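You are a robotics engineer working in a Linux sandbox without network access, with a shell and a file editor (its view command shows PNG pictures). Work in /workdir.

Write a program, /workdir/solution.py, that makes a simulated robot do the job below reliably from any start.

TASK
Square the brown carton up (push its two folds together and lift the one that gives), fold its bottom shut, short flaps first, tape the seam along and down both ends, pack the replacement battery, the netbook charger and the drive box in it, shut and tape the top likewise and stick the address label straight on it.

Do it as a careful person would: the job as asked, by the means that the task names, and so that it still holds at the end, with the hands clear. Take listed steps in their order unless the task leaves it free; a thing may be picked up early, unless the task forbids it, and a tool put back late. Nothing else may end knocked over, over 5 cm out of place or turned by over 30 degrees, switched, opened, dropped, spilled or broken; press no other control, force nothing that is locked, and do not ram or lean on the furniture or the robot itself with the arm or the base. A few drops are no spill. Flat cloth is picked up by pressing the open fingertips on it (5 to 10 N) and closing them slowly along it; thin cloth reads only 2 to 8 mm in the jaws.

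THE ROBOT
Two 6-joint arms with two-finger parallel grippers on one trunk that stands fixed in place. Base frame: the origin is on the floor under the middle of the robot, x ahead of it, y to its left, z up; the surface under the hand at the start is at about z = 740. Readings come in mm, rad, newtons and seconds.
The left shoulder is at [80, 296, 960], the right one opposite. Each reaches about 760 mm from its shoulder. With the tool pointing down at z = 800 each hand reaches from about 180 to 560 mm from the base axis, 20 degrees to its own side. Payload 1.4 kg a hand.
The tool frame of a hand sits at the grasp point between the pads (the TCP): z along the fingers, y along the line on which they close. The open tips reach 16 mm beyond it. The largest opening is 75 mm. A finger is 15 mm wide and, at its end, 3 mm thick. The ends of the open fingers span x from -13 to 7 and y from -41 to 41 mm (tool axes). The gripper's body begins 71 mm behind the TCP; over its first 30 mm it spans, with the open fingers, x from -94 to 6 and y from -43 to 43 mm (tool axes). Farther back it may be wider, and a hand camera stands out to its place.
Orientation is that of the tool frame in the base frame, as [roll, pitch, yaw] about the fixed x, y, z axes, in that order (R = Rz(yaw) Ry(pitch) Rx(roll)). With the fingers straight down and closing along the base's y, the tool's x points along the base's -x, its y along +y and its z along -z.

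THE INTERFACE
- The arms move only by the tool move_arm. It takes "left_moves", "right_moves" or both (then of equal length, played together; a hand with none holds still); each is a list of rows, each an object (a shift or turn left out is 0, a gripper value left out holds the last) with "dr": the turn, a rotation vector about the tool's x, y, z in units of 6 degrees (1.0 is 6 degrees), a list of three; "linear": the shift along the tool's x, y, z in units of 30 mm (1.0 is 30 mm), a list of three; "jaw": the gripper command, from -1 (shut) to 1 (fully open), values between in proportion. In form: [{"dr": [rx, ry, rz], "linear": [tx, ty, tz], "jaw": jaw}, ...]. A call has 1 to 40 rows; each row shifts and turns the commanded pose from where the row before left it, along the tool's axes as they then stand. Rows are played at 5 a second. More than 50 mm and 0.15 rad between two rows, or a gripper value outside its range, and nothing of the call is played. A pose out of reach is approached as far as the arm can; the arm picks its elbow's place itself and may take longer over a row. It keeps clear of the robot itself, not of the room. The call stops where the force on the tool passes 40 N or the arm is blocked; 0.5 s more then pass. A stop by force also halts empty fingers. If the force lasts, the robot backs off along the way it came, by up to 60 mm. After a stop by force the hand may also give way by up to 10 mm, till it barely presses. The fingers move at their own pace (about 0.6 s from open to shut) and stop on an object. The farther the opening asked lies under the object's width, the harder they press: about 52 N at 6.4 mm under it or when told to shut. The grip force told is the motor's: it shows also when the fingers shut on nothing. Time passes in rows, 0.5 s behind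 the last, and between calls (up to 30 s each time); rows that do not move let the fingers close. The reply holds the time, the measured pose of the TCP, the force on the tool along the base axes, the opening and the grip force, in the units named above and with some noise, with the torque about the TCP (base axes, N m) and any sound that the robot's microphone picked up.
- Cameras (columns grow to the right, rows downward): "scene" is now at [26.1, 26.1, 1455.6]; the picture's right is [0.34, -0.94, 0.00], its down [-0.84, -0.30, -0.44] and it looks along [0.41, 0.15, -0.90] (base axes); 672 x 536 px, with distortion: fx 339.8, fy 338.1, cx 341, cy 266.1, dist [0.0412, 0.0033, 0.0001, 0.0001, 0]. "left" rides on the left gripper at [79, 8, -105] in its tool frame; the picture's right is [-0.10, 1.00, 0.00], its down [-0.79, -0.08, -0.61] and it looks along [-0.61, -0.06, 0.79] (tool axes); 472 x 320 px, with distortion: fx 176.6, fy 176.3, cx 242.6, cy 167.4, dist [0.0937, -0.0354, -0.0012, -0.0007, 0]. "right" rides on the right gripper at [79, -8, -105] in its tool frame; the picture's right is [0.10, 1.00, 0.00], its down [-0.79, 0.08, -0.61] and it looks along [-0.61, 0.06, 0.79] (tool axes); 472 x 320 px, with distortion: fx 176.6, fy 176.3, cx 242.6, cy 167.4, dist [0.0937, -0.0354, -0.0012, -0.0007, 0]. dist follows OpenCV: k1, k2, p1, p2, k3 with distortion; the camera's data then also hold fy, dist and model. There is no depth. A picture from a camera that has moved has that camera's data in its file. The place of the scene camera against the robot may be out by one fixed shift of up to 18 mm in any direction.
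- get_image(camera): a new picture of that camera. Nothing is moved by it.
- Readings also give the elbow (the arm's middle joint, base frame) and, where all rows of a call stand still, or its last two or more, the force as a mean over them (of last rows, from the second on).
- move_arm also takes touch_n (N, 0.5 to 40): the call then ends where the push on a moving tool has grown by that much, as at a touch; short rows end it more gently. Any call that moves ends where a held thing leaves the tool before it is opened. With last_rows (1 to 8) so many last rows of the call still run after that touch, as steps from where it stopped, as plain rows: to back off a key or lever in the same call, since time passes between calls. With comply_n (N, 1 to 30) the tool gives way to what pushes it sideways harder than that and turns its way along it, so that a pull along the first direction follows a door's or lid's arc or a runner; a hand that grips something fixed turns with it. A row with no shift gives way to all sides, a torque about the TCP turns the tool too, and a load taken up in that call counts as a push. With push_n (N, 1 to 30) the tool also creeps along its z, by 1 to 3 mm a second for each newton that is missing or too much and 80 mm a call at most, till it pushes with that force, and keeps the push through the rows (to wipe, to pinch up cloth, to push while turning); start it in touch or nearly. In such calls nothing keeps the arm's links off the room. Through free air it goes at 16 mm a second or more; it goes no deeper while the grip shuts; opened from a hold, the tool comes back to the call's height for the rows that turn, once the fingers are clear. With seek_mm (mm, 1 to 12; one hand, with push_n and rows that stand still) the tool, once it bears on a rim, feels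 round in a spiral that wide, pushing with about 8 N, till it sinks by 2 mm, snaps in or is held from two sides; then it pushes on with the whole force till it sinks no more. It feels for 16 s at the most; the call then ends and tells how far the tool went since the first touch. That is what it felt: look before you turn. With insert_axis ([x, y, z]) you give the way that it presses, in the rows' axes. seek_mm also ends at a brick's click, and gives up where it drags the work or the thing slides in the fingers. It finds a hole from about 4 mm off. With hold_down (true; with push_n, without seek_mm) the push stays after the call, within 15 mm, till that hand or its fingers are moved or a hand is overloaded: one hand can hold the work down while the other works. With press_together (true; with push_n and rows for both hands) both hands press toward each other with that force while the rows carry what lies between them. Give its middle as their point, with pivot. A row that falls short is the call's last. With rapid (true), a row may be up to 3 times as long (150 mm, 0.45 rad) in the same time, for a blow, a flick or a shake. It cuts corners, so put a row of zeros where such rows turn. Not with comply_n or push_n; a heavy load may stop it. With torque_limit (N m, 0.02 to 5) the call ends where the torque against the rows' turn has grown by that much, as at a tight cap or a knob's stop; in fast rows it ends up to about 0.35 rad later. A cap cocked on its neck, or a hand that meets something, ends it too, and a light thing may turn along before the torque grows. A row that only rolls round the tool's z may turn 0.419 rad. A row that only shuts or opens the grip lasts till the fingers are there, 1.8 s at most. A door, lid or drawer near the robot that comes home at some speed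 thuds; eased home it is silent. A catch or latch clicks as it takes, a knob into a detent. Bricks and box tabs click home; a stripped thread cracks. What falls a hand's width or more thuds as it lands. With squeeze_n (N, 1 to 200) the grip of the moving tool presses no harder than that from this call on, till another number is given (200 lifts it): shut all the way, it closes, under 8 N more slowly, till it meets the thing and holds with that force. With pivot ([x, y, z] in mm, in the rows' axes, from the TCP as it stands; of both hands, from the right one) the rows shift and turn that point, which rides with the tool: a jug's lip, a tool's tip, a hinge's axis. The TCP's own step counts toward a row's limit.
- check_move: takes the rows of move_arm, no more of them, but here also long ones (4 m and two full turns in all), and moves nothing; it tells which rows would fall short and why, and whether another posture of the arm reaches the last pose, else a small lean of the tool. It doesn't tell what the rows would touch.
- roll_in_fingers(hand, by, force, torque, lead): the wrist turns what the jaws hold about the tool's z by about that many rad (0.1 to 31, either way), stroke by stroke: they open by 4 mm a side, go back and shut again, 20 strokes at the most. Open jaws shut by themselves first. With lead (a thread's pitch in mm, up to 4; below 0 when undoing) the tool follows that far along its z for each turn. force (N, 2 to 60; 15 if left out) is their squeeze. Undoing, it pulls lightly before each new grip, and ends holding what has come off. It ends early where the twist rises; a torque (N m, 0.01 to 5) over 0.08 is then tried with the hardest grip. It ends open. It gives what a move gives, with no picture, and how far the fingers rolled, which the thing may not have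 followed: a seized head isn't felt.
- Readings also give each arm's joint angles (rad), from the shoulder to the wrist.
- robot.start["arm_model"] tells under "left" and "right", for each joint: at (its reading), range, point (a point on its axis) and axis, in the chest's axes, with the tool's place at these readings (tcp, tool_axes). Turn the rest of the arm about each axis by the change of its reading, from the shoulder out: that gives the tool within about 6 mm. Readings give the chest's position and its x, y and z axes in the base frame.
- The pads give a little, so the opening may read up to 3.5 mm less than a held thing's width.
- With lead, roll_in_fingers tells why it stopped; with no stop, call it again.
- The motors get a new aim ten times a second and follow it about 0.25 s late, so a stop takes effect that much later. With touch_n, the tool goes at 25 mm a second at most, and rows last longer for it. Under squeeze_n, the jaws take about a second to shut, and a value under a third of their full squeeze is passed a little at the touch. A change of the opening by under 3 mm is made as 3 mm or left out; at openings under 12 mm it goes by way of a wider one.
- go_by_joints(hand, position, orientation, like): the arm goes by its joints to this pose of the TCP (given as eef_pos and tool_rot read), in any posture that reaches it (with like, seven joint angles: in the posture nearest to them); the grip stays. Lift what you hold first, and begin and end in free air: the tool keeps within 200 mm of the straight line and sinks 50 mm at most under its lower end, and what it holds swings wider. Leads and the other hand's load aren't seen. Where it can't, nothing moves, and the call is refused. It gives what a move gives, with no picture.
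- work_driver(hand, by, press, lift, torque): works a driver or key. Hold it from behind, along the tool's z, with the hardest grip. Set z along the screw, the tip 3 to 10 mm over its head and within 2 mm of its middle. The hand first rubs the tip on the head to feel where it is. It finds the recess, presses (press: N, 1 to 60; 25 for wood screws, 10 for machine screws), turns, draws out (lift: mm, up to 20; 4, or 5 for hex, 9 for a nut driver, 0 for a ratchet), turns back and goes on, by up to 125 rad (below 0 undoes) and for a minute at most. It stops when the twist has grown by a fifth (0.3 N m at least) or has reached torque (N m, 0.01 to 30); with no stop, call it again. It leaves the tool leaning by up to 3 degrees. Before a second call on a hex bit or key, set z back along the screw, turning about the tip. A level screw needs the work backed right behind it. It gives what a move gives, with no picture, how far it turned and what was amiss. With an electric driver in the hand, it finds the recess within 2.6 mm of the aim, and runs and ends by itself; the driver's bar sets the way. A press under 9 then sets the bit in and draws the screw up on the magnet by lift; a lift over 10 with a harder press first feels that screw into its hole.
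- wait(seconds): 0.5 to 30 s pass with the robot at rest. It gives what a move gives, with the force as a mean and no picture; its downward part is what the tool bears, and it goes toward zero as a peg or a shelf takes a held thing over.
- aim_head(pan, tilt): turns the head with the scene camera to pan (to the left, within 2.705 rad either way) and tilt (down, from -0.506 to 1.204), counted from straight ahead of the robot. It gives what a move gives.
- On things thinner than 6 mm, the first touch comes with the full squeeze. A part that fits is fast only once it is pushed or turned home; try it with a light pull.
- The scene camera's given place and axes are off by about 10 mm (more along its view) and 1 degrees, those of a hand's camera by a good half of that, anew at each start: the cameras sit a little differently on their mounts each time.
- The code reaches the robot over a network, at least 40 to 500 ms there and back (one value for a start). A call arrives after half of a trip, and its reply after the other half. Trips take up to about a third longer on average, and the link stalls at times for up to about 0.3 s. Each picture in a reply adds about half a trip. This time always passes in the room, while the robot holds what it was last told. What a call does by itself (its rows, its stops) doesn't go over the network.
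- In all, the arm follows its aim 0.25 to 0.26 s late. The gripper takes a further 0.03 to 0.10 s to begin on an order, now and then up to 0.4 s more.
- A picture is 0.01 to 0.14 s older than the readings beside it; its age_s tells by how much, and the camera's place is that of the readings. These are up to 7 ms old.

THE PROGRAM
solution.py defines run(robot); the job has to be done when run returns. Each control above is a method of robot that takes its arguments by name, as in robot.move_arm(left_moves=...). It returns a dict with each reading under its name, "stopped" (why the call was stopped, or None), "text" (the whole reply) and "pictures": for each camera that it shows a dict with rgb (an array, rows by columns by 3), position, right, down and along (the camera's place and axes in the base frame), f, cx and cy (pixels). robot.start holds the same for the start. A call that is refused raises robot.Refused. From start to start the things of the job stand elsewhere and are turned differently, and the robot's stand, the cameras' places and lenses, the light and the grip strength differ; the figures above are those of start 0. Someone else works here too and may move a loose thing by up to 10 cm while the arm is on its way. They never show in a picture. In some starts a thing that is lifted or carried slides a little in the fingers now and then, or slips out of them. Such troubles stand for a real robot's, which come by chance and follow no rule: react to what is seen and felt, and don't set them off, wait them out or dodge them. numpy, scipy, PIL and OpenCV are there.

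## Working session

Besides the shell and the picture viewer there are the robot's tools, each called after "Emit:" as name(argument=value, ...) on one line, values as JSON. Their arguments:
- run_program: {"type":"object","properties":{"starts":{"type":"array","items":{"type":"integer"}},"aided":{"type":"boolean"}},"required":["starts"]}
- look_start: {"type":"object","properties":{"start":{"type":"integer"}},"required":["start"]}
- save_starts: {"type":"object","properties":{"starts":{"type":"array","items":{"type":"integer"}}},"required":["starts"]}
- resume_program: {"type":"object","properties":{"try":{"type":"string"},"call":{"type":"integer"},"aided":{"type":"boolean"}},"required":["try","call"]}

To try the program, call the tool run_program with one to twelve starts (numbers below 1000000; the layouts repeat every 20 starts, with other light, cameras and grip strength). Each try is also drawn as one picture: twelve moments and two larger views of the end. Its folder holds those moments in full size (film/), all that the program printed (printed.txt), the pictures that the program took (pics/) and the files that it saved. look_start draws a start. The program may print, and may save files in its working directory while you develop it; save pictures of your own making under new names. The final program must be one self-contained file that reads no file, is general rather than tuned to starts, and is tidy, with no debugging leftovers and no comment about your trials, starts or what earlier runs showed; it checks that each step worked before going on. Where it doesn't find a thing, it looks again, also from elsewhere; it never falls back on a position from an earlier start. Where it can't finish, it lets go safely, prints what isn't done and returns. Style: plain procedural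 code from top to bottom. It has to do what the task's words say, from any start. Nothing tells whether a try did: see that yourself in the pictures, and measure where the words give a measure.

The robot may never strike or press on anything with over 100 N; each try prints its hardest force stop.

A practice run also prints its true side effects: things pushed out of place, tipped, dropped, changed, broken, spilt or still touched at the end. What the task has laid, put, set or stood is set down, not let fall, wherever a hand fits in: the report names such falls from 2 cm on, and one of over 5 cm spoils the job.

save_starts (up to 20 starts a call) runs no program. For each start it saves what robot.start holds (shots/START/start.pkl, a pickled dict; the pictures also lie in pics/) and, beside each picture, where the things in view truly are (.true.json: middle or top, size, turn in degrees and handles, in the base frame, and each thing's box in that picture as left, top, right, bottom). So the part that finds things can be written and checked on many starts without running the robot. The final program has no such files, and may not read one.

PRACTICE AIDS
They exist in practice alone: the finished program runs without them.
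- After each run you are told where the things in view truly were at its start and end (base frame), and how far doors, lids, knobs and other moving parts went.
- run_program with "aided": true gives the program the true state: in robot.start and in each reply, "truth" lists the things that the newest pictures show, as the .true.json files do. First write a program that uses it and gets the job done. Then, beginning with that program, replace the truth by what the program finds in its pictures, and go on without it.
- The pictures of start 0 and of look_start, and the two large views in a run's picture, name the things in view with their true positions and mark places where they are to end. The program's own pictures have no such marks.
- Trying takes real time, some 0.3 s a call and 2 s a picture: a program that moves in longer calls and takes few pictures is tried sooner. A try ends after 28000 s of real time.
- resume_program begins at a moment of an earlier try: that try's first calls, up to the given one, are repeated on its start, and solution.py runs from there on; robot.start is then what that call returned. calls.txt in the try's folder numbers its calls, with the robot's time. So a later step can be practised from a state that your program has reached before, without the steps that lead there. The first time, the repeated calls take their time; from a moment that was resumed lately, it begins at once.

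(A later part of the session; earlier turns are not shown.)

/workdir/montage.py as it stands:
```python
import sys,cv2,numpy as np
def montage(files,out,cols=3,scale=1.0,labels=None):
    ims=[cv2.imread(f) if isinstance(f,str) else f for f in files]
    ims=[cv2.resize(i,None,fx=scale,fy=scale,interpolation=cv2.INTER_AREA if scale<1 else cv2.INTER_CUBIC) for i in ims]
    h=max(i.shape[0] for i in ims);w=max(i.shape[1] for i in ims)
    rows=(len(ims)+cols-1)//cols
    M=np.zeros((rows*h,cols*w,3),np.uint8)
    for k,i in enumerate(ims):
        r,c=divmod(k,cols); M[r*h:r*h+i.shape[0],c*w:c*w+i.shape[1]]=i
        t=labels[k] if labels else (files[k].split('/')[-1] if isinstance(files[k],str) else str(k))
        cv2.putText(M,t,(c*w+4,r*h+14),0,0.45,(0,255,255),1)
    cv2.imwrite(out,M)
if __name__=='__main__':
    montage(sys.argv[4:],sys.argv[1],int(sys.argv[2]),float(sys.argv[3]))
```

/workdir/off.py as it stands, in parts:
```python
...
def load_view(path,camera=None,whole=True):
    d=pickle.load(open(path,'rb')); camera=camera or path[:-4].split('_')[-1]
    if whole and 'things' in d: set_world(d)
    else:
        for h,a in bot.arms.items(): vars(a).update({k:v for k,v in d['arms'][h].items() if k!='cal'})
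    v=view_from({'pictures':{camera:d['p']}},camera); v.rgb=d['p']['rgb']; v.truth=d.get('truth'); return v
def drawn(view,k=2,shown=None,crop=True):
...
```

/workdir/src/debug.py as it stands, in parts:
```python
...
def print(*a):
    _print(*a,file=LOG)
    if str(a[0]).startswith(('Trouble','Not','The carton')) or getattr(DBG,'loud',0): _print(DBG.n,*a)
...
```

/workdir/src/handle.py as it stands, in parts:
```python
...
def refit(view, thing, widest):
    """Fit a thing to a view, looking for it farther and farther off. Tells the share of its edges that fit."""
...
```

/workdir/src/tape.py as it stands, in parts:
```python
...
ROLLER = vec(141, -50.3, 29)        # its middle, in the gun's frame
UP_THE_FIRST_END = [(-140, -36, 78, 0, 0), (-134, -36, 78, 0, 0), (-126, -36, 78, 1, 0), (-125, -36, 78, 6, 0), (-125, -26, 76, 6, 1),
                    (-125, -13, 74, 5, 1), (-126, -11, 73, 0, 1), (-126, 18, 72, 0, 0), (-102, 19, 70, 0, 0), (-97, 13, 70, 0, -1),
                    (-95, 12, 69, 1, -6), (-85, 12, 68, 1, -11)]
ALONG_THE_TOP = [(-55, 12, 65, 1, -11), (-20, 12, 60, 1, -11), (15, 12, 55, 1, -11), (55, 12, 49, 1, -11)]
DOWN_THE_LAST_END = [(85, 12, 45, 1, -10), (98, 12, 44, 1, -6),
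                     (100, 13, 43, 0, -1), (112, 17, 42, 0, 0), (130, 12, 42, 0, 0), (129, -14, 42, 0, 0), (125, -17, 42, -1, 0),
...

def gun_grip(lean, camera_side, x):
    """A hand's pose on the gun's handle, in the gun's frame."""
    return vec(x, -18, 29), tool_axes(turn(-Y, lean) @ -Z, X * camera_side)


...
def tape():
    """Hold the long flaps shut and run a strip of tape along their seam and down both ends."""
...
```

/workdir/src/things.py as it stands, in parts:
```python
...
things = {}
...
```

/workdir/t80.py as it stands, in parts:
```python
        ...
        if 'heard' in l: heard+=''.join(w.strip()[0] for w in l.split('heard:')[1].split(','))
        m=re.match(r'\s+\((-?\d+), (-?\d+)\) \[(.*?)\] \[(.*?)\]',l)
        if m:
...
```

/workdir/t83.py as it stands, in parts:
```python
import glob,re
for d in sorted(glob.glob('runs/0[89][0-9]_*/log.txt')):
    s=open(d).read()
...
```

```bash
cd /workdir && cat > t86.py <<'E'
import sys,re,glob,numpy as np,collections
np.set_printoptions(precision=0,suppress=True,linewidth=170)
G={}; src=open('src/tape.py').read(); exec(src[src.index('UP_THE_FIRST_END ='):src.index('def gun_grip')],G)
stops=G['UP_THE_FIRST_END'][1:]+G['ALONG_THE_TOP']+G['DOWN_THE_LAST_END']
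raw=collections.defaultdict(list); err=collections.defaultdict(list)
for d in sys.argv[1:]:
    k=0; ben=False
    for l in open(d+'/log.txt'):
        if 'benign' in l: ben=True
        m=re.match(r'\s+\((-?\d+), (-?\d+)\) \[(.*?)\] \[(.*?)\]',l)
        if m:
            x,z=int(m[1]),int(m[2]); e=np.array([float(v) for v in m[3].split()])
            if (x,z)==stops[0][:2]: k=0; off=np.zeros(3)
            s=stops[k]; assert s[:2]==(x,z),(s,x,z); push=np.array([s[3],0,s[4]])
            if not ben and np.abs(e).max()<18: raw[k].append(e+off); err[k].append(e)
            off=off+.5*e*(np.abs(push)<3); k+=1; ben=False
for k,s in enumerate(stops): r,e=np.array(raw[k]),np.array(err[k]); print('%-26s'%str(s),len(r),'raw',r.mean(0),r.std(0),'   err',e.mean(0),e.std(0))
E
python t86.py runs/103_start*
```

```text
(-134, -36, 78, 0, 0)      22 raw [-1. -1.  1.] [1. 1. 2.]    err [-1. -1.  1.] [1. 1. 2.]
(-126, -36, 78, 1, 0)      26 raw [ 1. -1.  1.] [3. 1. 3.]    err [ 2. -1. -0.] [2. 1. 1.]
(-125, -36, 78, 6, 0)      26 raw [-3. -3.  2.] [3. 2. 3.]    err [-3. -2.  2.] [2. 1. 1.]
(-125, -26, 76, 6, 1)      26 raw [-1. -2.  5.] [3. 2. 3.]    err [-1.  0.  4.] [1. 2. 1.]
(-125, -13, 74, 5, 1)      26 raw [ 0. -2.  5.] [2. 2. 3.]    err [ 0. -0.  2.] [1. 1. 1.]
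(-126, -11, 73, 0, 1)      25 raw [-5. -6.  9.] [2. 3. 5.]    err [-5. -4.  5.] [2. 3. 6.]
(-126, 18, 72, 0, 0)       26 raw [0. 0. 0.] [2. 2. 3.]    err [ 3.  4. -6.] [2. 2. 3.]
(-102, 19, 70, 0, 0)       26 raw [-2. -2.  2.] [2. 2. 3.]    err [-1. -0. -1.] [1. 1. 2.]
(-97, 13, 70, 0, -1)       26 raw [ 0. -0. -1.] [2. 2. 3.]    err [ 2.  1. -3.] [1. 1. 1.]
(-95, 12, 69, 1, -6)       26 raw [ 3. -2.  1.] [2. 2. 3.]    err [ 4. -1. -0.] [1. 1. 1.]
(-85, 12, 68, 1, -11)      26 raw [-2. -2.  3.] [3. 2. 3.]    err [-3. -1.  2.] [3. 1. 1.]
(-55, 12, 65, 1, -11)      25 raw [-2. -2.  3.] [2. 2. 3.]    err [-1. -0.  2.] [2. 1. 1.]
(-20, 12, 60, 1, -11)      25 raw [-1. -2.  4.] [3. 3. 3.]    err [-0. -0.  3.] [1. 1. 1.]
(15, 12, 55, 1, -11)       20 raw [-2. -2.  4.] [2. 3. 3.]    err [-1. -0.  3.] [1. 1. 1.]
(55, 12, 49, 1, -11)       21 raw [-2. -2.  5.] [2. 3. 3.]    err [-1.  0.  4.] [1. 1. 1.]
(85, 12, 45, 1, -10)       26 raw [-2. -0.  5.] [2. 4. 4.]    err [-0.  2.  4.] [1. 2. 2.]
(98, 12, 44, 1, -6)        26 raw [ 1. -1.  2.] [2. 4. 3.]    err [4. 0. 1.] [1. 1. 2.]
(100, 13, 43, 0, -1)       25 raw [ 1.  1. -1.] [2. 3. 3.]    err [ 1.  2. -2.] [1. 1. 1.]
(112, 17, 42, 0, 0)        23 raw [-1.  0.  2.] [2. 3. 4.]    err [-1. -0.  2.] [2. 2. 3.]
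(130, 12, 42, 0, 0)        23 raw [-0. -2.  6.] [2. 2. 3.]    err [-0. -3.  5.] [1. 1. 2.]
(129, -14, 42, 0, 0)       23 raw [ 1. -3.  6.] [2. 2. 3.]    err [ 1. -2.  2.] [1. 1. 2.]
(125, -17, 42, -1, 0)      24 raw [ 1. -3.  6.] [2. 2. 3.]    err [ 1. -1.  2.] [2. 2. 3.]
(125, -19, 42, -6, 0)      23 raw [ 2. -4.  6.] [4. 3. 3.]    err [ 1. -1.  1.] [3. 2. 1.]
(125, -32, 43, -6, -1)     23 raw [ 1. -2.  3.] [2. 3. 4.]    err [ 1.  1. -2.] [2. 2. 2.]
(125, -44, 44, -6, -1)     23 raw [ 1. -1.  3.] [2. 3. 4.]    err [ 0.  1. -2.] [1. 1. 1.]
(126, -42, 46, -1, 0)      23 raw [-2.  3. -2.] [2. 3. 4.]    err [-2.  6. -6.] [1. 2. 3.]
(127, -40, 58, -1, 0)      23 raw [ 1.  3. -3.] [2. 3. 3.]    err [ 1.  2. -3.] [1. 2. 3.]
(135, -40, 72, 0, 0)       23 raw [3. 0. 1.] [2. 3. 3.]    err [ 3. -2.  2.] [2. 1. 2.]
(160, -35, 72, 0, 0)       23 raw [-0.  0.  1.] [2. 2. 2.]    err [-2. -1.  1.] [1. 2. 2.]
```

```bash
cd /workdir && awk '/===== 5/,0' runs/103_start111/log.txt | cut -c1-170 | grep -v "^   (1[0-9][0-9]," | head -110
```

```text
===== 5 fold the bottom's long flaps t 761.0
drag [ 424.2 -124.4  -82.2] [425.   0. -20.] left -1.0 -1.0 -30.0 0.0 130 12
   fit carton scene 0.52 0.57 0.63 [ 405.4 -130.8  -81.6  161.    90.3   84.3    1.1   -8.9    2.9]
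drag [ 409.1 -124.   -82.5] [425.   0. -20.] left -1.0 -1.0 -30.0 0.0 130 12
#402 dragged c [421.  -2. 856.] -20.0 n [   0    0 -100] bbf:-4 lw:87
    l p [401.7 -62.8 953. ] err [-0.2  0.8  2. ] [0.  0.  0.1] felt [-0. -0.  0.] F [-0. -3.  8.] w 3.1
tools 26 [ 4. -6. -7.] [-9. -5. -0.] [ 0.  7. -7.] [ 9. -4. -4.]
#427 lg15 c [422.  -2. 861.] -19.0 n [  -2   -6 -100] fbf:17 lw:87
     [ 2.8  6.7 -2.5] [5. 2. 6.] [-2.8 -7.2  0.1] [ 0.  1. -1.]
#431 lg34 c [422.  -2. 856.] -17.0 n [   0    0 -100] fbf:36 lw:87
     [ 1.   3.4 -3.9] [3. 6. 8.] [-0.9 -3.8 -0.4] [-3. -1. -0.]
#433 off c [422.  -2. 856.] -17.0 n [   0    0 -100] bbf:-3 fbf:16 lw:87
#440 lg15 c [422.   2. 856.] -17.0 n [   0    0 -100] bbf:20 fbf:19 lw:87
     [-2.2 -6.  -1.8] [-3. -3.  2.] [ 2.3  6.3 -2.8] [-1.  0. -1.]
#444 lg34 c [422.   2. 856.] -17.0 n [   0    0 -100] bbf:37 fbf:21 lw:87
     [-0.5 -5.4 -4.5] [-3. -2.  4.] [ 1.7  5.  -2.5] [1. 1. 1.]
#447 lg55 c [422.   2. 856.] -17.0 n [   0    0 -100] bbf:58 fbf:21 lw:87
     [ 0.2 -3.7 -6.1] [-3. -2.  2.] [ 1.5  3.6 -2. ] [1. 1. 1.]
#455 off c [422.   2. 856.] -17.0 n [   0    0 -100] bbf:51 fbf:16 lw:87
#462 lg34 c [421.   0. 856.] -17.0 n [   0    0 -100] bbf:51 fbf:33 lw:87
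     [ 1.3  4.2 -3.2] [-0. -1.  1.] [-1.3 -3.1  0.1] [-1.  0. -2.]
#465 lg55 c [421.   0. 856.] -17.0 n [   0    0 -100] bbf:51 fbf:55 lw:87
     [ 2.1  4.  -6.5] [-0.  1.  1.] [-1.4 -4.1 -0.3] [ 1.  0. -0.]
#473 off c [418.  -3. 856.] -17.0 n [   0    0 -100] bbf:51 fbf:52 lw:87
#475 done c [418.  -3. 856.] -17.0 n [   0    0 -100] bbf:51 fbf:52 lw:87
== checkpoint 6 call 475
===== 6 lay the tape gun ready t 952.9
ready [ 523.4 -501.7    7. ] [ 508.4 -501.7   37. ] 20.848893516383765
turn gun [ 523.4 -501.7    7. ] [ 508.4 -501.7   37. ] [ 50.2  58.9  39.6  18.  -78.9 -77.8 -80.8 -84.4]
   at r p [ 469.4 -528.   767.3] err [-2.2  0.2 -1.7] [0.3 0.1 0.2] felt [-0.2 -0.   0.6] F [-5.  3.  2.] w 50.7
take gun right 21.8
   in hand gun ('right',) [1.] [ 3.8 -0.2 -1.5 -0.2 -0.1 -0.3]
#504  gun true [503.0, -507.0, 769.0] 37.0 0 mine [ 508.2 -504.9   36.8]
#505 done c [418.  -3. 856.] -17.0 n [   0    0 -100] bbf:51 fbf:52 lw:87
== checkpoint 7 call 505
===== 7 tape the bottom t 1009.5
   at r p [ 488.6 -539.3  767.4] err [-1.3  0.7 -1.6] [0.2 0.2 0. ] felt [-0.1 -0.1  0.4] F [-1. -0.  2.] w 49.6
take gun right 21.8
   fit carton scene 0.60 0.58 0.19 [416.9  -2.6 166.9 161.   91.1  85.5  44.1  49.8   1.8]
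   fit carton scene 0.64 0.64 0.64 0.64 [418.4  -1.7 166.3 161.   87.7  88.3  47.6  51.4   3.3]
   fit carton scene 0.58 0.64 0.37 [409.6  -6.2 170.7 161.   87.7  88.2  47.6  45.5   1.1]
    l p [331.3  17.4 925. ] err [-1.7 -1.8  7.1] [-0.3 -0.4 -0.4] felt [  3.1  -1.5 -19.6] F [-5.  0. 19.] w 31.3
29.999999999999993 [ 88.   -0.  177.9]
#542 held c [403. -16. 856.] -9.0 n [   0    0 -100] fbf:52 lw:87
   in hand gun ('right', 'left', 'scene') [0.7 0.1 0.8] [-0.8 -0.3  0.  -0.  -0.5 -0. ]
      centre [ 575.5  -40.6 1076.1] true [566.0, -43.0, 1078.0] z [-23.8 -97.1   1. ] roller [563.1 -39.2 926.9] {'yaw': -11.0, 'tilt': 91, 'foot_top_z': [913.0, 1243.0],
    r p [ 549.7  -34.8 1042. ] err [ 0.5 -1.4 -8.6] [-0.5  1.6 -0.3] felt [ 0. -0. -0.] F [ 1.  0. -4.] w 21.8
    r p [ 546.9  -33.2 1051.1] err [-2.2  0.2  0.4] [-0.1  0.4  0.1] felt [-0.  -0.1  0.1] F [ 0.  0. -4.] w 21.8
   (-134, -36) [-1.  0. -3.] [0. 1. 1.]
   (-126, -36) [ 7. -1. -3.] [1. 1. 1.]
  [559] heard: rip
   (-125, -36) [ 2. -2. -0.] [6. 2. 1.]
   (-125, -26) [ 2. -2.  2.] [6. 2. 2.]
  [561] heard: rip
   (-125, -13) [ 2. -1.  0.] [5. 2. 2.]
   (-126, -11) [-11.  -1.   9.] [1. 1. 1.]
   (-126, 18) [ 3.  4. -8.] [1. 1. 1.]
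   (-102, 19) [-1. -1.  0.] [1. 1. 1.]
   (-97, 13) [ 0.  1. -2.] [1. 1. 0.]
   (-95, 12) [ 1. -0.  1.] [ 1.  1. -5.]
   (-85, 12) [-5.  0.  3.] [  2.   1. -10.]
   (-55, 12) [ 1. -2.  3.] [  2.   1. -10.]
   (-20, 12) [ 0. -2.  3.] [  2.   1. -10.]
  [574] heard: snap
   (15, 12) [-0. -2.  4.] [  2.   2. -10.]
   (55, 12) [ 0. -1.  5.] [  2.   1. -10.]
    l p [479.  -10.5 925.5] err [ 0.1 -3.4  7. ] [-1.2 -0.6 -0.3] felt [ -3.8   1.1 -13. ] F [-1. -2. 11.] w 0.0
34.999999999999986 [-62.9  -9.2 178.4]
   (85, 12) [-2.  1.  5.] [ 3.  2. -9.]
   (98, 12) [ 3. -0.  3.] [ 3.  2. -5.]
rips [2. 0. 0.]
Trouble: the tape did not stick all the way
   in hand gun ('right',) [0.7] [ 0.3 -0.   5.8 -0.3  5.1  0. ]
#612  gun true [505.0, -507.0, 769.0] 37.0 0 mine [ 509.9 -506.    37.2]
   fit carton scene 0.55 0.58 0.59 [416.1 -17.  170.  161.   86.6  88.3  90.4  85.9   2.8]
   at r p [ 490.6 -542.8  768. ] err [-0.1 -0.2 -1. ] [ 0.   0.2 -0.2] felt [-0.   0.   0.3] F [-1. -1.  2.] w 49.6
take gun right 21.8
   fit carton scene 0.60 0.64 [408.3 -21.5 173.5 161.   86.6  88.3  90.1  85.8   2.2]
    l p [328.6  -1.  925.3] err [-0.8  0.7  7.4] [ 0.1 -0.2 -0.6] felt [  3.2  -1.5 -19.6] F [-4.  1. 18.] w 31.3
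29.999999999999993 [ 88.   -0.  177.9]
#638 held c [400. -30. 856.] -7.0 n [   0    0 -100] fbf:42 lw:87
   in hand gun ('right', 'left', 'scene') [0.8 0.1 0.6] [-4.2 -0.3 -0.4 -0.2  0.1  0.3]
      centre [ 575.8  -44.7 1073.4] true [567.0, -47.0, 1075.0] z [-17.5 -98.5  -0. ] roller [562.2 -42.3 924.4] {'yaw': -7.0, 'tilt': 91, 'foot_top_z': [911.0, 1240.0], 
    r p [ 549.2  -40.9 1046.8] err [ 1.2 -1.1 -7.1] [-0.3  1.1 -0.3] felt [-0. -0.  0.] F [-0. -0. -5.] w 21.8
    r p [ 546.8  -40.  1053.2] err [-1.2 -0.2 -0.8] [-0.1  0.5  0.1] felt [ 0.1  0.1 -0.1] F [ 1.  1. -4.] w 21.8
   (-134, -36) [-1.  0. -1.] [0. 0. 0.]
   (-126, -36) [ 7. -1. -1.] [ 1. -0. -0.]
   (-125, -36) [ 1. -0.  0.] [ 6.  0. -0.]
   (-125, -26) [1. 1. 3.] [ 6. -1.  0.]
   (-125, -13) [ 2. -0.  1.] [ 4. -1.  0.]
   (-126, -11) [-10.  -3.   7.] [0. 0. 0.]
   (-126, 18) [ 4.  4. -7.] [ 0. -0.  1.]
   (-102, 19) [-1.  0. -2.] [0. 0. 0.]
   (-97, 13) [ 1.  0. -2.] [ 0.  0. -0.]
   (-95, 12) [ 4. -0.  0.] [ 1. -0. -6.]
   (-85, 12) [-2. -1.  2.] [  1.  -0. -11.]
   (-55, 12) [-2. -1.  3.] [  1.  -0. -11.]
   (-20, 12) [-2. -1.  4.] [  1.   0. -11.]
   (15, 12) [-2. -0.  5.] [  1.  -0. -11.]
  [670] STOP stopped in row 15 (right hand): the arm was blocked; the commanded pose is now the measured one
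   benign [array([ 2., -0.,  4.])]
   (55, 12) [-1.  1.  6.] [  1.  -1. -12.]
    l p [468.5 -16.8 921.6] err [-8.9 -1.5  6.3] [-0.3  2.2 -0.1] felt [ -3.    0.1 -13.3] F [-2.  0. 12.] w 0.0
50.00000000000001 [-62.2 -12.3 175.3]
   (85, 12) [-0.  3.  6.] [ -0.  -2. -12.]
   (98, 12) [3. 1. 3.] [-0. -2. -7.]
rips [0. 0. 0.]
Trouble: the tape did not stick all the way
   in hand gun ('right',) [0.8] [ 0.5 -0.1  5.3 -0.3  6.  -0. ]
#708  gun true [504.0, -508.0, 769.0] 37.0 0 mine [ 509.1 -507.3   37.2]
```

```bash
cd /workdir && ls runs/103_start111 | grep "^v5[0-9][0-9].*png\|t1"; python - <<'E'
import cv2,glob,numpy as np
fs=sorted(glob.glob('runs/103_start111/v5[2-4]*.png'))
ims=[]
for f in fs:
    im=cv2.imread(f)
    if 'scene' in f: im=cv2.resize(im[150:390,200:554],(472,320),interpolation=cv2.INTER_CUBIC)
    cv2.putText(im,f[-14:],(5,20),0,.6,(0,255,0),2); ims.append(im)
while len(ims)%3: ims.append(ims[0]*0)
cv2.imwrite('tmp/m.png',np.vstack([np.hstack(ims[i:i+3]) for i in range(0,len(ims),3)]))
E
```

```text
t1.pkl
t1.png
v504_right.png
v508_scene.png
v511_right.png
v526_scene.png
v530_scene.png
v538_scene.png
v548_right.png
v550_left.png
v552_scene.png
```

```bash
cd /workdir && python - <<'E'
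import cv2,glob,numpy as np
fs=['runs/103_start111/'+f for f in 'v508_scene.png v526_scene.png v538_scene.png v548_right.png v550_left.png v552_scene.png t1.png'.split()]+sorted(glob.glob('runs/103_start111/v6[0-2]*scene.png'))[:2]
ims=[]
for f in fs:
    im=cv2.imread(f)
    if 'scene' in f: im=cv2.resize(im[170:370,200:495],(472,320),interpolation=cv2.INTER_CUBIC)
    cv2.putText(im,f[-14:],(5,20),0,.6,(0,255,0),2); ims.append(im)
while len(ims)%3: ims.append(ims[0]*0)
cv2.imwrite('tmp/m.png',np.vstack([np.hstack(ims[i:i+3]) for i in range(0,len(ims),3)]))
E
```

```text
(no output)
```

View /workdir/tmp/m.png

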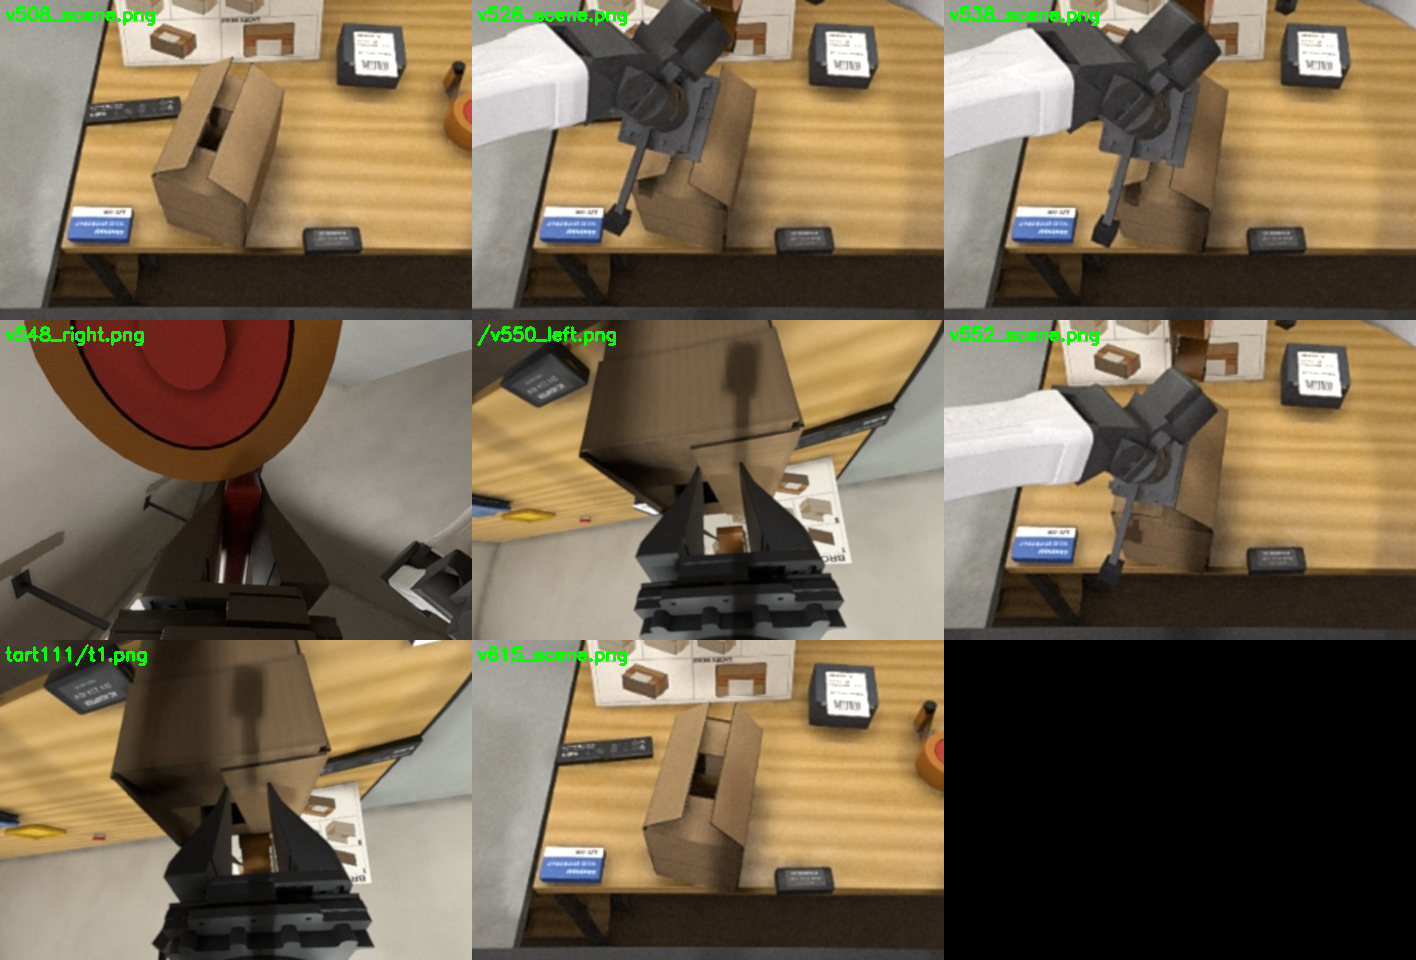

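```bash
cd /workdir && grep -v "^   (\|heard\|^     \[" runs/103_start115/log.txt | awk '/===== 1 /,/===== 2 /' | cut -c1-170;  awk '/===== 10/,0' runs/103_start115/log.txt | grep "^pack\|^move\|^fetch\|Trouble\|slid" | cut -c1-170; echo; awk '/===== 10/,/===== 11/' runs/103_start107/log.txt | grep "^pack\|^move\|^fetch\|Trouble\|slid\|take\| true" | cut -c1-170; echo; awk '/===== 2 /,/===== 3 /' runs/103_start109/log.txt | cut -c1-150 | grep -v "^    [lr] p"
```

```text
===== 1 make room t 162.7
move battery 11 left [417. 202.  20.] [477. 324. -25.] 0.0 ('charger', 'drive box')
   at l p [416.6 199.7 758.7] err [-0.8 -1.2 -1.3] [-0.   0.1  0.5] felt [0.1 0.3 0.8] F [1. 1. 2.] w 65.0
take battery left 45.8
   in hand battery ('left',) [0.9] [ 2.8  0.3  2.4 -0.   0.5  0.2]
#88  battery true [477.0, 328.0, 749.0] 156.0 0 mine [475.7 322.5 -24.8]
#89 done c [466. -79. 746.] -76.0 n [97 23  0] 
== checkpoint 2 call 89
===== 2 square the carton up t 222.8
pack battery [-0. 32.] left [np.float64(7.0), np.float64(4.0), np.float64(7.0), np.float64(-485.0)]
pack charger [-58. -13.] left [np.float64(9.0), np.float64(9.0), np.float64(9.0), np.float64(-381.0)]
pack drive box [ 50. -18.] right [np.float64(5.0), np.float64(-75.0), np.float64(-269.0), np.float64(-267.0)]
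fetch drive box [633.   86.5  70.7]
Trouble: the drive box is out of reach
pack drive box [ 50. -18.] right [np.float64(4.0), np.float64(-75.0), np.float64(-269.0), np.float64(-267.0)]
fetch drive box [633.   86.5  70.7]
Trouble: the drive box is out of reach
pack drive box [ 50. -18.] right [np.float64(4.0), np.float64(-75.0), np.float64(-269.0), np.float64(-267.0)]
fetch drive box [633.   86.5  70.7]
Trouble: the drive box is out of reach

pack battery [-0. 32.] left [np.float64(7.0), np.float64(-54.0), np.float64(7.0), np.float64(-370.0)]
pack battery [-0. 32.] left [np.float64(7.0), np.float64(-54.0), np.float64(7.0), np.float64(-374.0)]
pack battery [-0. 32.] left [np.float64(7.0), np.float64(-54.0), np.float64(7.0), np.float64(-374.0)]
pack battery [-0. 32.] left [np.float64(7.0), np.float64(-54.0), np.float64(7.0), np.float64(-374.0)]
pack battery [-0. 32.] left [np.float64(7.0), np.float64(-54.0), np.float64(7.0), np.float64(-374.0)]
Trouble: the battery could not be packed
pack battery [-0. 32.] left [np.float64(7.0), np.float64(-54.0), np.float64(7.0), np.float64(-374.0)]
pack battery [-0. 32.] left [np.float64(7.0), np.float64(-54.0), np.float64(7.0), np.float64(-374.0)]
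pack battery [-0. 32.] left [np.float64(7.0), np.float64(-54.0), np.float64(7.0), np.float64(-374.0)]
pack battery [-0. 32.] left [np.float64(7.0), np.float64(-54.0), np.float64(7.0), np.float64(-374.0)]
pack battery [-0. 32.] left [np.float64(7.0), np.float64(-54.0), np.float64(7.0), np.float64(-374.0)]
take battery left 45.8
   true in carton [-4.8 55.2 16. ] -176.38602262079377 0
pack charger [-58. -13.] left [np.float64(9.0), np.float64(9.0), np.float64(9.0), np.float64(-415.0)]
pack charger [-58. -13.] left [np.float64(9.0), np.float64(9.0), np.float64(-5.0), np.float64(-279.0)]
move charger 5 left [471. 242.  -3.] [462. 253. -18.] 0.0 ('drive box',)
take charger left 39.8
#726  charger true [460.0, 257.0, 754.0] 162.0 0 mine [462.4 253.  -18. ]
pack charger [-58. -13.] left [np.float64(9.0), np.float64(9.0), np.float64(9.0), np.float64(-326.0)]
take charger left 39.8
   true in carton [-64.2 -16.7  21. ] -359.4937110620378 0
pack drive box [ 50. -18.] left [np.float64(8.0), np.float64(-87.0), np.float64(8.0), np.float64(-87.0)]
take drive box left 55.0
   true in carton [ 39.9 -24.3  18. ] -179.82499072620874 0

===== 2 square the carton up t 282.8
shove [296.5 -13.8 -72.6] [326.5 -13.8 -84.6] 22 [(array([-30.,  28.,  25.]), np.float64(0.0)), (array([170., -28.,  25.]), np.float64(0.0))]
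   fit carton right 0.56 0.23 0.13 [297.3 -12.8 -73.1]
#133 shoved c [322. -86. 746.] -87.0 n [100   5   0] 
   fit carton right 0.51 0.23 0.17 [328.8 -16.3 -87. ]
   fit carton right 0.59 0.65 [327.4 -19.2 -86.8]
   touch 2.385385021145794 1.4943634432472663
   at 4.021823246086569 9.916344998306272
#152 lift -1 h 6.0 9.7 c [322. -87. 746.] -87.0 n [100   5   0] 
#154 lift -3 h 5.2 8.4 c [322. -87. 746.] -87.0 n [100   5   0] 
#156 lift -4 h 4.9 16.9 c [323. -87. 750.] -87.0 n [100   6   0] 
#158 lift -4 h 5.0 28.7 c [323. -86. 756.] -87.0 n [100   6   0] 
#160 th15 c [324. -86. 760.] -86.0 n [100   6   0] 
#162 th25 c [323. -86. 770.] -87.0 n [100   6   0] 
#164 th35 c [322. -84. 780.] -87.0 n [100   6   0] 
   fit carton scene 0.42 0.40 0.13 [322.6 -22.  -91.2 161.    2.8  -2.6  15.6  -1.9   6.7]
   fit carton scene 0.35 0.33 0.29 [322.  -20.3 -89.  161.    2.9  -2.   18.9  -3.   21.4]
   fit carton scene 0.37 0.44 0.42 [279.5 -21.3 -89.  161.   -0.3  -0.2   0.1  -2.9  46.6]
   fit carton scene 0.46 0.36 0.32 [326.3 -17.5 -90.6 161.    3.1   0.6   8.3   8.5  70.9]
opening [78. 42. 35. 44. 46.] [330.7 -19.1 -89. ]
   touch 2.8476758713125037 2.113209931733536
   at 3.6075062807989298 10.190222111471144
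#191 lift -0 h 4.8 11.0 c [324. -88. 746.] -89.0 n [100   1   0] 
#193 lift -4 h 3.5 10.2 c [324. -88. 746.] -89.0 n [100   1   0] 
  [194] STOP stopped in row 7 (right hand): the arm was blocked (hand on something outside); the commanded pose is now the measured one
#195 lift 0 h 5.6 19.9 c [325. -88. 750.] -89.0 n [100   1   0] lw:5
  [196] STOP stopped in row 9 (right hand): the arm was blocked (hand on something outside); the commanded pose is now the measured one
  [198] stopped (right hand): the arm was blocked (hand on something outside); the commanded pose is now the measured one
  [198] STOP stopped (right hand): the arm was blocked (hand on something outside); the commanded pose is now the measured one
#201 lift -0 h 22.5 32.9 c [ 330. -112.  766.] -91.0 n [100  -1   1] lw:8
#203 th15 c [ 328. -106.  768.] -92.0 n [100  -3   0] lw:17
   fit carton scene 0.20 0.39 0.52 [263.1 -33.8 -94.5 161.   -0.   -0.2   0.   -0.    7.2]
   fit carton scene 0.25 0.20 0.32 [264.9 -33.5 -93.8 161.    0.1  -0.8   0.   -0.6  13.7]
   fit carton scene 0.21 0.41 0.40 [294.2 -35.2 -95.8 161.    0.7  -0.8   0.3   3.   48.9]
   fit carton scene 0.36 0.33 0.46 [297.9 -33.7 -95.6 161.    2.3   0.7   0.1   4.6  52.8]
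opening [80. 52. 32. 41. 46.] [345.3 -39.4 -95.8]
   touch 2.39872821148424 1.865527546492899
   at 3.8302493494381906 9.852712272273266
#230 lift -0 h 4.2 10.2 c [ 330. -106.  746.] -96.0 n [ 99 -11   0] 
  [231] STOP stopped in row 5 (right hand): the arm was blocked (hand on something outside); the commanded pose is now the measured one
  [233] stopped (right hand): the arm was blocked; the commanded pose is now the measured one
  [233] STOP stopped (right hand): the arm was blocked; the commanded pose is now the measured one
#236 lift -0 h 20.2 7.8 c [ 338. -128.  752.] -96.0 n [ 99 -10   0] lw:4
  [237] STOP stopped in row 10 (right hand): the arm was blocked; the commanded pose is now the measured one
#238 lift 0 h 18.0 11.1 c [ 338. -124.  753.] -95.0 n [100  -9   0] lw:5
  [239] STOP stopped in row 9 (right hand): the arm was blocked (hand on something outside); the commanded pose is now the measured one
#240 lift 0 h 17.1 20.2 c [ 338. -122.  756.] -95.0 n [100  -9   0] lw:8
#242 th15 c [ 337. -119.  766.] -96.0 n [100 -10   0] lw:16
   fit carton scene 0.28 0.40 0.41 [257.8 -41.  -93.  161.    0.2   0.1   0.    0.8   5.8]
   fit carton scene 0.28 0.33 0.26 [335.3 -45.  -96.7 161.    1.8  -1.7   5.   -0.2  24.6]
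   fit carton scene 0.31 0.29 0.41 [288.1 -41.4 -95.5 161.   -0.2  -0.    0.3   1.1  47.6]
   fit carton scene 0.51 0.38 0.31 [334.7 -40.9 -96.8 161.    1.6  -0.5   7.5   5.   71.5]
opening [76. 41. 33. 41. 51.] [339.4 -44.8 -95.3]
   fit carton right 0.61 0.63 0.61 [339.4 -44.9 -95.9]
   touch 2.715704239368506 1.6674877804324524
   at 3.1180604647246355 10.009452045217245
#272 lift -0 h 5.7 9.3 c [ 326. -112.  746.] -96.0 n [ 99 -11   0] 
  [273] STOP stopped in row 5 (right hand): the arm was blocked; the commanded pose is now the measured one
  [275] stopped (right hand): the arm was blocked (hand on something outside); the commanded pose is now the measured one
  [275] STOP stopped (right hand): the arm was blocked (hand on something outside); the commanded pose is now the measured one
#278 lift -0 h 18.5 7.3 c [ 325. -131.  752.] -96.0 n [100 -10   0] lw:4
  [279] STOP stopped in row 10 (right hand): the arm was blocked (hand on something outside); the commanded pose is now the measured one
#280 lift 0 h 17.5 13.3 c [ 326. -128.  754.] -95.0 n [100  -9   0] lw:6
  [281] STOP stopped in row 9 (right hand): the arm was blocked (hand on something outside); the commanded pose is now the measured one
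#282 lift 0 h 16.1 24.8 c [ 326. -125.  758.] -95.0 n [100  -9   0] lw:10
#284 th15 c [ 326. -122.  764.] -95.0 n [100 -10   0] lw:15
   fit carton scene 0.35 0.39 0.43 [258.5 -47.4 -96.4 161.   -1.4   0.5   0.   -0.6   4.5]
   fit carton scene 0.28 0.30 0.29 [337.6 -48.6 -98.6 161.    2.7  -3.1   3.2  -0.3  21.3]
   fit carton scene 0.37 0.26 0.37 [335.  -47.9 -97.  161.    0.1  -1.4  12.6  -1.3  49.2]
   fit carton scene 0.49 0.50 0.32 [297.  -40.1 -97.4 161.    3.4   0.5   3.8   4.9  54.9]
opening [78. 43. 30. 37. 50.] [340.8 -48.1 -97.5]
Trouble: the carton does not open
   touch 2.7322633228476434 1.8981353406654762
   at 3.877925396440446 8.616194279755518
#313 lift -0 h 5.0 10.7 c [ 324. -117.  746.] -98.0 n [ 99 -14   0] 
#315 lift -4 h 3.8 10.7 c [ 324. -118.  747.] -98.0 n [ 99 -14   0] 
#317 lift -3 h 3.4 19.6 c [ 325. -118.  751.] -98.0 n [ 99 -14   0] lw:6
#319 lift -2 h 3.2 32.3 c [ 326. -117.  758.] -99.0 n [ 99 -15   0] lw:11
#321 th15 c [ 325. -116.  762.] -98.0 n [ 99 -15   0] lw:14
#323 th25 c [ 324. -114.  772.] -99.0 n [ 99 -15   0] lw:23
#325 th35 c [ 324. -108.  782.] -98.0 n [ 99 -15   0] lw:33
#327 th45 c [ 324. -101.  792.] -98.0 n [ 99 -14   0] lw:42
#329 th70 c [328. -74. 810.] -98.0 n [ 99 -14   0] lw:70
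#331 th90 c [332. -50. 815.] -98.0 n [ 99 -14   0] lw:91
#333 th100 c [334. -42. 814.] -98.0 n [ 99 -15   0] ltf:3 lw:98
#337 over c [340.  -2. 793.] -98.0 n [ 99 -15   0] lw:135
   fit carton scene 0.28 0.24 0.14 [336.6 -41.7 -99.9]
   fit carton scene 0.31 0.73 [344.3 -35.8 -98.  161.    4.   -3.9  -2.3   2.6   9.7]
   fit carton scene 0.25 0.30 0.28 [344.8 -35.1 -96.4 161.    2.1   1.6  -4.7 -14.4  41.6]
   fit carton scene 0.24 0.25 0.22 [346.2 -34.6 -95.7 161.   -2.   -1.2  -2.1  -1.9  58.2]
opening [28. 85. 73. 30. 25.] [339.9 -59.4 -98.  161.   -0.4  -1.1  -2.8   1.5  -0.2]
#345 done c [332. -59. 814.] -98.0 n [ 99 -13   0] lw:89
== checkpoint 3 call 345
===== 3 stand it bottom up t 743.7
```

```bash
cd /workdir && cat > t87.py <<'E'
import sys,re,glob
for d in sys.argv[1:]:
    L=open(d+'/log.txt').read().split('\n'); out=[]
    for i,l in enumerate(L):
        if l.startswith('   touch'):
            tl,tr=map(float,l.split()[1:]); blk=[]
            for m in L[i+1:]:
                if m.startswith('   touch') or m.startswith('====='): break
                blk.append(m)
            lifts=[re.match(r'#\d+ lift (\S+) h (\S+) (\S+)',m) for m in blk]; lifts=[[float(x) for x in m.groups()] for m in lifts if m]
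            if not lifts: continue
            at=[m for m in blk if m.startswith('   at ')][0].split()[1:]
            ok=any(' over ' in m for m in blk)
            print(d[5:].replace('start',''),'touch %.1f %.1f at %.1f %.1f'%(tl,tr,float(at[0])-tl,float(at[1])-tr),' | '.join('%.1f %.1f'%(a[1]-tl,a[2]-tr) for a in lifts),'STOP' if any('STOP' in m for m in blk) else '','ok' if ok else 'FAIL')
E
python t87.py runs/103_* runs/099_* runs/095_* ; awk '/===== 10/,/Trouble/' runs/103_start107/log.txt | cut -c1-140 | head -12; grep -n "^def drag" -A32 src/fold.py
```

```text
103_100 touch 2.3 1.4 at 1.5 8.1 2.8 7.5 | 1.1 7.6 | 0.1 17.9 | 0.4 29.0  ok
103_101 touch 2.0 2.3 at 1.2 7.9 1.7 8.1 | 0.8 7.4 | 0.1 18.1 | 0.6 34.6  ok
103_102 touch 2.4 1.0 at 1.7 8.3 1.4 7.4 | 0.4 6.8 | 0.1 17.9 | 0.0 29.4  ok
103_105 touch 1.9 1.5 at 1.7 7.9 2.9 8.2 | 0.7 8.0 | 0.6 17.4 | 0.2 30.6  ok
103_107 touch 4.3 2.5 at 1.3 7.8 1.4 8.3 | 0.1 7.6 | -0.6 21.1 | 7.1 40.4 STOP ok
103_109 touch 2.4 1.5 at 1.6 8.4 3.6 8.2 | 2.8 6.9 | 2.5 15.4 | 2.6 27.2  FAIL
103_109 touch 2.8 2.1 at 0.8 8.1 2.0 8.9 | 0.7 8.1 | 2.8 17.8 | 19.7 30.8 STOP FAIL
103_109 touch 2.4 1.9 at 1.4 8.0 1.8 8.3 | 17.8 5.9 | 15.6 9.2 | 14.7 18.3 STOP FAIL
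103_109 touch 2.7 1.7 at 0.4 8.3 3.0 7.6 | 15.8 5.6 | 14.8 11.6 | 13.4 23.1 STOP FAIL
103_109 touch 2.7 1.9 at 1.1 6.7 2.3 8.8 | 1.1 8.8 | 0.7 17.7 | 0.5 30.4  ok
103_110 touch 2.1 1.0 at 1.9 10.2 4.2 7.4 | 2.0 8.6 | 2.0 17.6 | 1.5 31.2  ok
103_111 touch 4.3 6.2 at 4.4 7.8 12.0 11.9  FAIL
103_111 touch 4.2 1.6 at 1.4 7.8 1.2 8.2 | -0.4 8.6 | 18.3 28.4 | 5.7 40.6 STOP ok
103_113 touch 2.8 3.7 at 1.6 7.8 3.3 7.1 | 2.5 6.4 | 1.7 15.6 | -0.4 28.0  ok
103_115 touch 2.6 1.1 at 1.3 9.2 2.7 8.5 | 0.1 8.8 | 0.8 18.1 | -0.3 30.6  ok
103_117 touch 2.7 2.7 at 1.8 7.7 2.5 8.0 | 1.3 7.8 | 0.9 17.5 | 1.2 30.1  ok
103_119 touch 3.7 1.5 at 1.7 7.2 1.2 8.6 | 0.2 8.0 | -0.1 17.9 | 10.8 39.6 STOP ok
099_78 touch 2.2 4.4 at 1.8 9.3 1.4 7.5 | 0.9 5.8 | -0.0 19.4 | -0.3 32.6  ok
099_80 touch 2.8 0.9 at 1.4 8.1 2.9 8.8 | 1.3 8.6 | 0.1 17.4 | 0.2 29.5  ok
099_81 touch 1.7 1.2 at 3.0 8.0 1.5 8.1 | 0.8 8.5 | 1.2 21.5 | 0.9 34.9  ok
099_83 touch 4.0 2.3 at 1.9 7.7 2.3 9.2 | 1.1 10.7 | 0.9 23.5 | 0.6 34.6  ok
099_84 touch 3.9 1.1 at 0.9 8.0 1.9 8.1 | 0.7 7.6 | 0.5 17.3 | -0.2 28.4  ok
099_85 touch 1.4 2.3 at 1.3 8.4 3.1 8.9 | 0.9 8.7 | 1.6 17.5 | 1.8 29.7  ok
099_86 touch 3.2 3.0 at 0.6 7.0 1.5 8.4 | 12.4 15.5 | 2.0 18.5 | 4.1 39.8 STOP ok
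099_87 touch 2.2 1.7 at 2.4 8.6 2.2 9.1 | 0.3 8.4 | 0.1 17.5 | -0.2 31.1  ok
099_88 touch 1.5 2.1 at 1.0 7.7 2.9 8.9 | -0.1 8.5 | 0.0 19.1 | 1.4 30.8  ok
099_90 touch 3.2 1.5 at 1.3 7.8 3.2 8.0 | 1.5 7.4 | 1.6 18.7 | 1.4 29.3  ok
099_90 touch 3.2 2.0 at 1.7 7.1 2.2 9.8 | 1.3 8.7 | 2.8 97.3  FAIL
099_91 touch 2.5 4.7 at 1.3 6.9 0.9 8.1 | 14.1 5.9 | 1.5 17.7 | 1.3 33.1 STOP ok
099_92 touch 2.3 1.3 at 1.4 8.4 2.2 8.7 | 0.7 8.3 | 0.9 16.9 | 0.5 29.7  ok
095_52 touch 1.6 2.5 at 1.4 7.8 2.1 8.5 | 0.2 8.1 | 0.4 19.0 | 0.6 31.1  ok
095_54 touch 0.8 1.6 at 1.7 9.0 2.9 9.3 | -0.3 8.8 | -0.7 19.3 | -0.2 30.7  ok
095_55 touch 2.2 2.4 at 0.9 8.5 1.9 8.8 | 1.3 8.0 | 1.3 18.3 | -0.1 30.1  ok
095_56 touch 2.5 1.4 at 1.5 7.8 1.9 7.9 | 0.7 6.8 | 0.4 18.7 | 0.5 32.7  ok
095_57 touch 3.8 3.1 at 1.8 8.3 1.3 7.0 | 0.4 6.9 | 0.2 17.1 | -0.1 29.6  ok
095_59 touch 3.2 1.9 at 1.6 7.5 2.9 9.0 | 1.4 8.9 | 1.1 21.4 | 4.5 35.3 STOP ok
095_62 touch 3.0 1.5 at 1.4 8.2 0.9 8.0 | -0.7 7.2 | -0.6 19.1 | -0.6 31.3  ok
095_63 touch 3.6 3.3 at 1.0 8.6 2.2 8.5 | 0.7 9.2 | 0.1 20.1 | -0.1 34.2  ok
095_68 touch 1.1 2.4 at 2.2 8.3 2.6 8.4 | 1.1 7.9 | 0.5 17.6 | 0.3 30.4  ok
095_70 touch 3.4 -0.2 at 1.3 9.0 2.5 6.5 | 0.9 8.4 | 0.9 21.8 | 0.7 33.6  ok
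095_73 touch 2.0 2.2 at 1.5 8.5 3.0 7.4 | 0.5 8.2 | -0.5 16.6 | -0.8 28.4  ok
===== 10 pack it t 1265.6
   fit leaflet scene 0.67 [732.8  71.2 -91. ]
pack battery [-0. 32.] left [np.float64(7.0), np.float64(-54.0), np.float64(7.0), np.float64(-370.0)]
   fit battery left 0.33 0.33 0.35 [347.9 301.9   0.1]
pack battery [-0. 32.] left [np.float64(7.0), np.float64(-54.0), np.float64(7.0), np.float64(-374.0)]
   fit battery left 0.20 0.20 0.17 [347.5 301.7  -0.8]
pack battery [-0. 32.] left [np.float64(7.0), np.float64(-54.0), np.float64(7.0), np.float64(-374.0)]
   fit battery left 0.27 0.28 0.21 [346.9 300.9  -0.5]
pack battery [-0. 32.] left [np.float64(7.0), np.float64(-54.0), np.float64(7.0), np.float64(-374.0)]
   fit battery left 0.40 0.37 0.37 [346.7 301.7  -1.4]
pack battery [-0. 32.] left [np.float64(7.0), np.float64(-54.0), np.float64(7.0), np.float64(-374.0)]
   fit battery left 0.17 0.17 0.16 [346.9 300.5  -0.9]
97:def drag(goal):
98-    """Pinch an upright long flap and slide the standing carton to a goal."""
99-    carton = things["carton"]
100-    side, camera_side, lean, shift = grid_of((1, -1), (1, -1), range(-40, 41, 10), (-60, 0, 60)).T
101-    for _ in range(6):
102-        inset = 48 * np.sin(np.radians(carton.state[np.where(side > 0, 7, 6)]))
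103-        grips = np.c_[shift, side * (71.5 - inset), 0 * side + carton.state[3] + 48], turn(Y, lean) @ tool_axes(-Z, X * camera_side[:, None])
104-        goal = facing(carton.state, goal)
105-        if apart(carton.state, goal) < 12:
106-            return
107-        states, options = way_round(carton.state, goal, 16), []
108-        for arm in bot.arms.values():
109-            ease = ease_of(arm, placed(states[:, None], raised(grips, 42)), (), NOBODY, 36, ITEMS + ("carton",))
110-            ease[0] = np.min([ease_of(arm, placed(carton.state, raised(grips, z)), ("carton",), NOBODY, 36) for z in (0, 55)], axis=0)
111-            ease = np.minimum.accumulate(ease)
112-            score = (ease > 3).sum(0) * 10 + ease[-1].clip(0, 12) - np.abs(lean) / 20 - np.abs(shift) / 30
113-            options.append((score.max(), arm, score.argmax(), states[(ease[:, score.argmax()] > 3).sum() - 1]))
114-        score, arm, k, end = max(options, key=lambda option: option[0])
115-        print('drag',carton.state[:3],end,arm.side,side[k],camera_side[k],lean[k],shift[k],round(score),len(states))
116-        if score < 15:
117-            break
118-        grip = grips[0][k], grips[1][k]
119-        clear(swept(carton.state, end, (113, 73, 30)))
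120-        park(other(arm))
121-        arm.jaw = 36
122-        reach(arm, placed(carton.state, raised(grip, 55)))
123-        if not still_there("carton"):
124-            continue
125-        go(arm, *placed(carton.state, grip), step=8)
126-        settle(arm)
127-        set_jaw(arm, 0, squeeze_n=30)
128-        if 0.5 < arm.width < 8:
129-            follow((arm, [placed(state, raised(grip, 2)) for state in way_round(carton.state, end)]), learn=False)
```

```bash
cd /workdir && export OMP_NUM_THREADS=1 OPENBLAS_NUM_THREADS=1 && ls runs/103_start107 | grep "^v5[5-9].*left.png" | head -3; cat > t88.py <<'E'
exec(open('off.py').read())
ims=[]
for f in sys.argv[2:]:
    v=load_view(f); t=things[sys.argv[1]]; print(refit(v,t,0),t.state,[ (x['centre'],x['yaw']) for x in v.truth if sys.argv[1] in x['name']][:1]); ims.append(drawn(v,2,[t],False))
cv2.imwrite('tmp/m.png',np.hstack(ims))
E
python t88.py battery $(ls runs/103_start107/v5[5-9]*left.pkl | head -1)
```

```text
v585_left.png
v593_left.png
   fit battery left 0.33 [348.  301.8   0.2]
0.3288650907358714 [348.4 300.7  -0.1] [([348.0, 304.0, 749.0], -1.0)]
```

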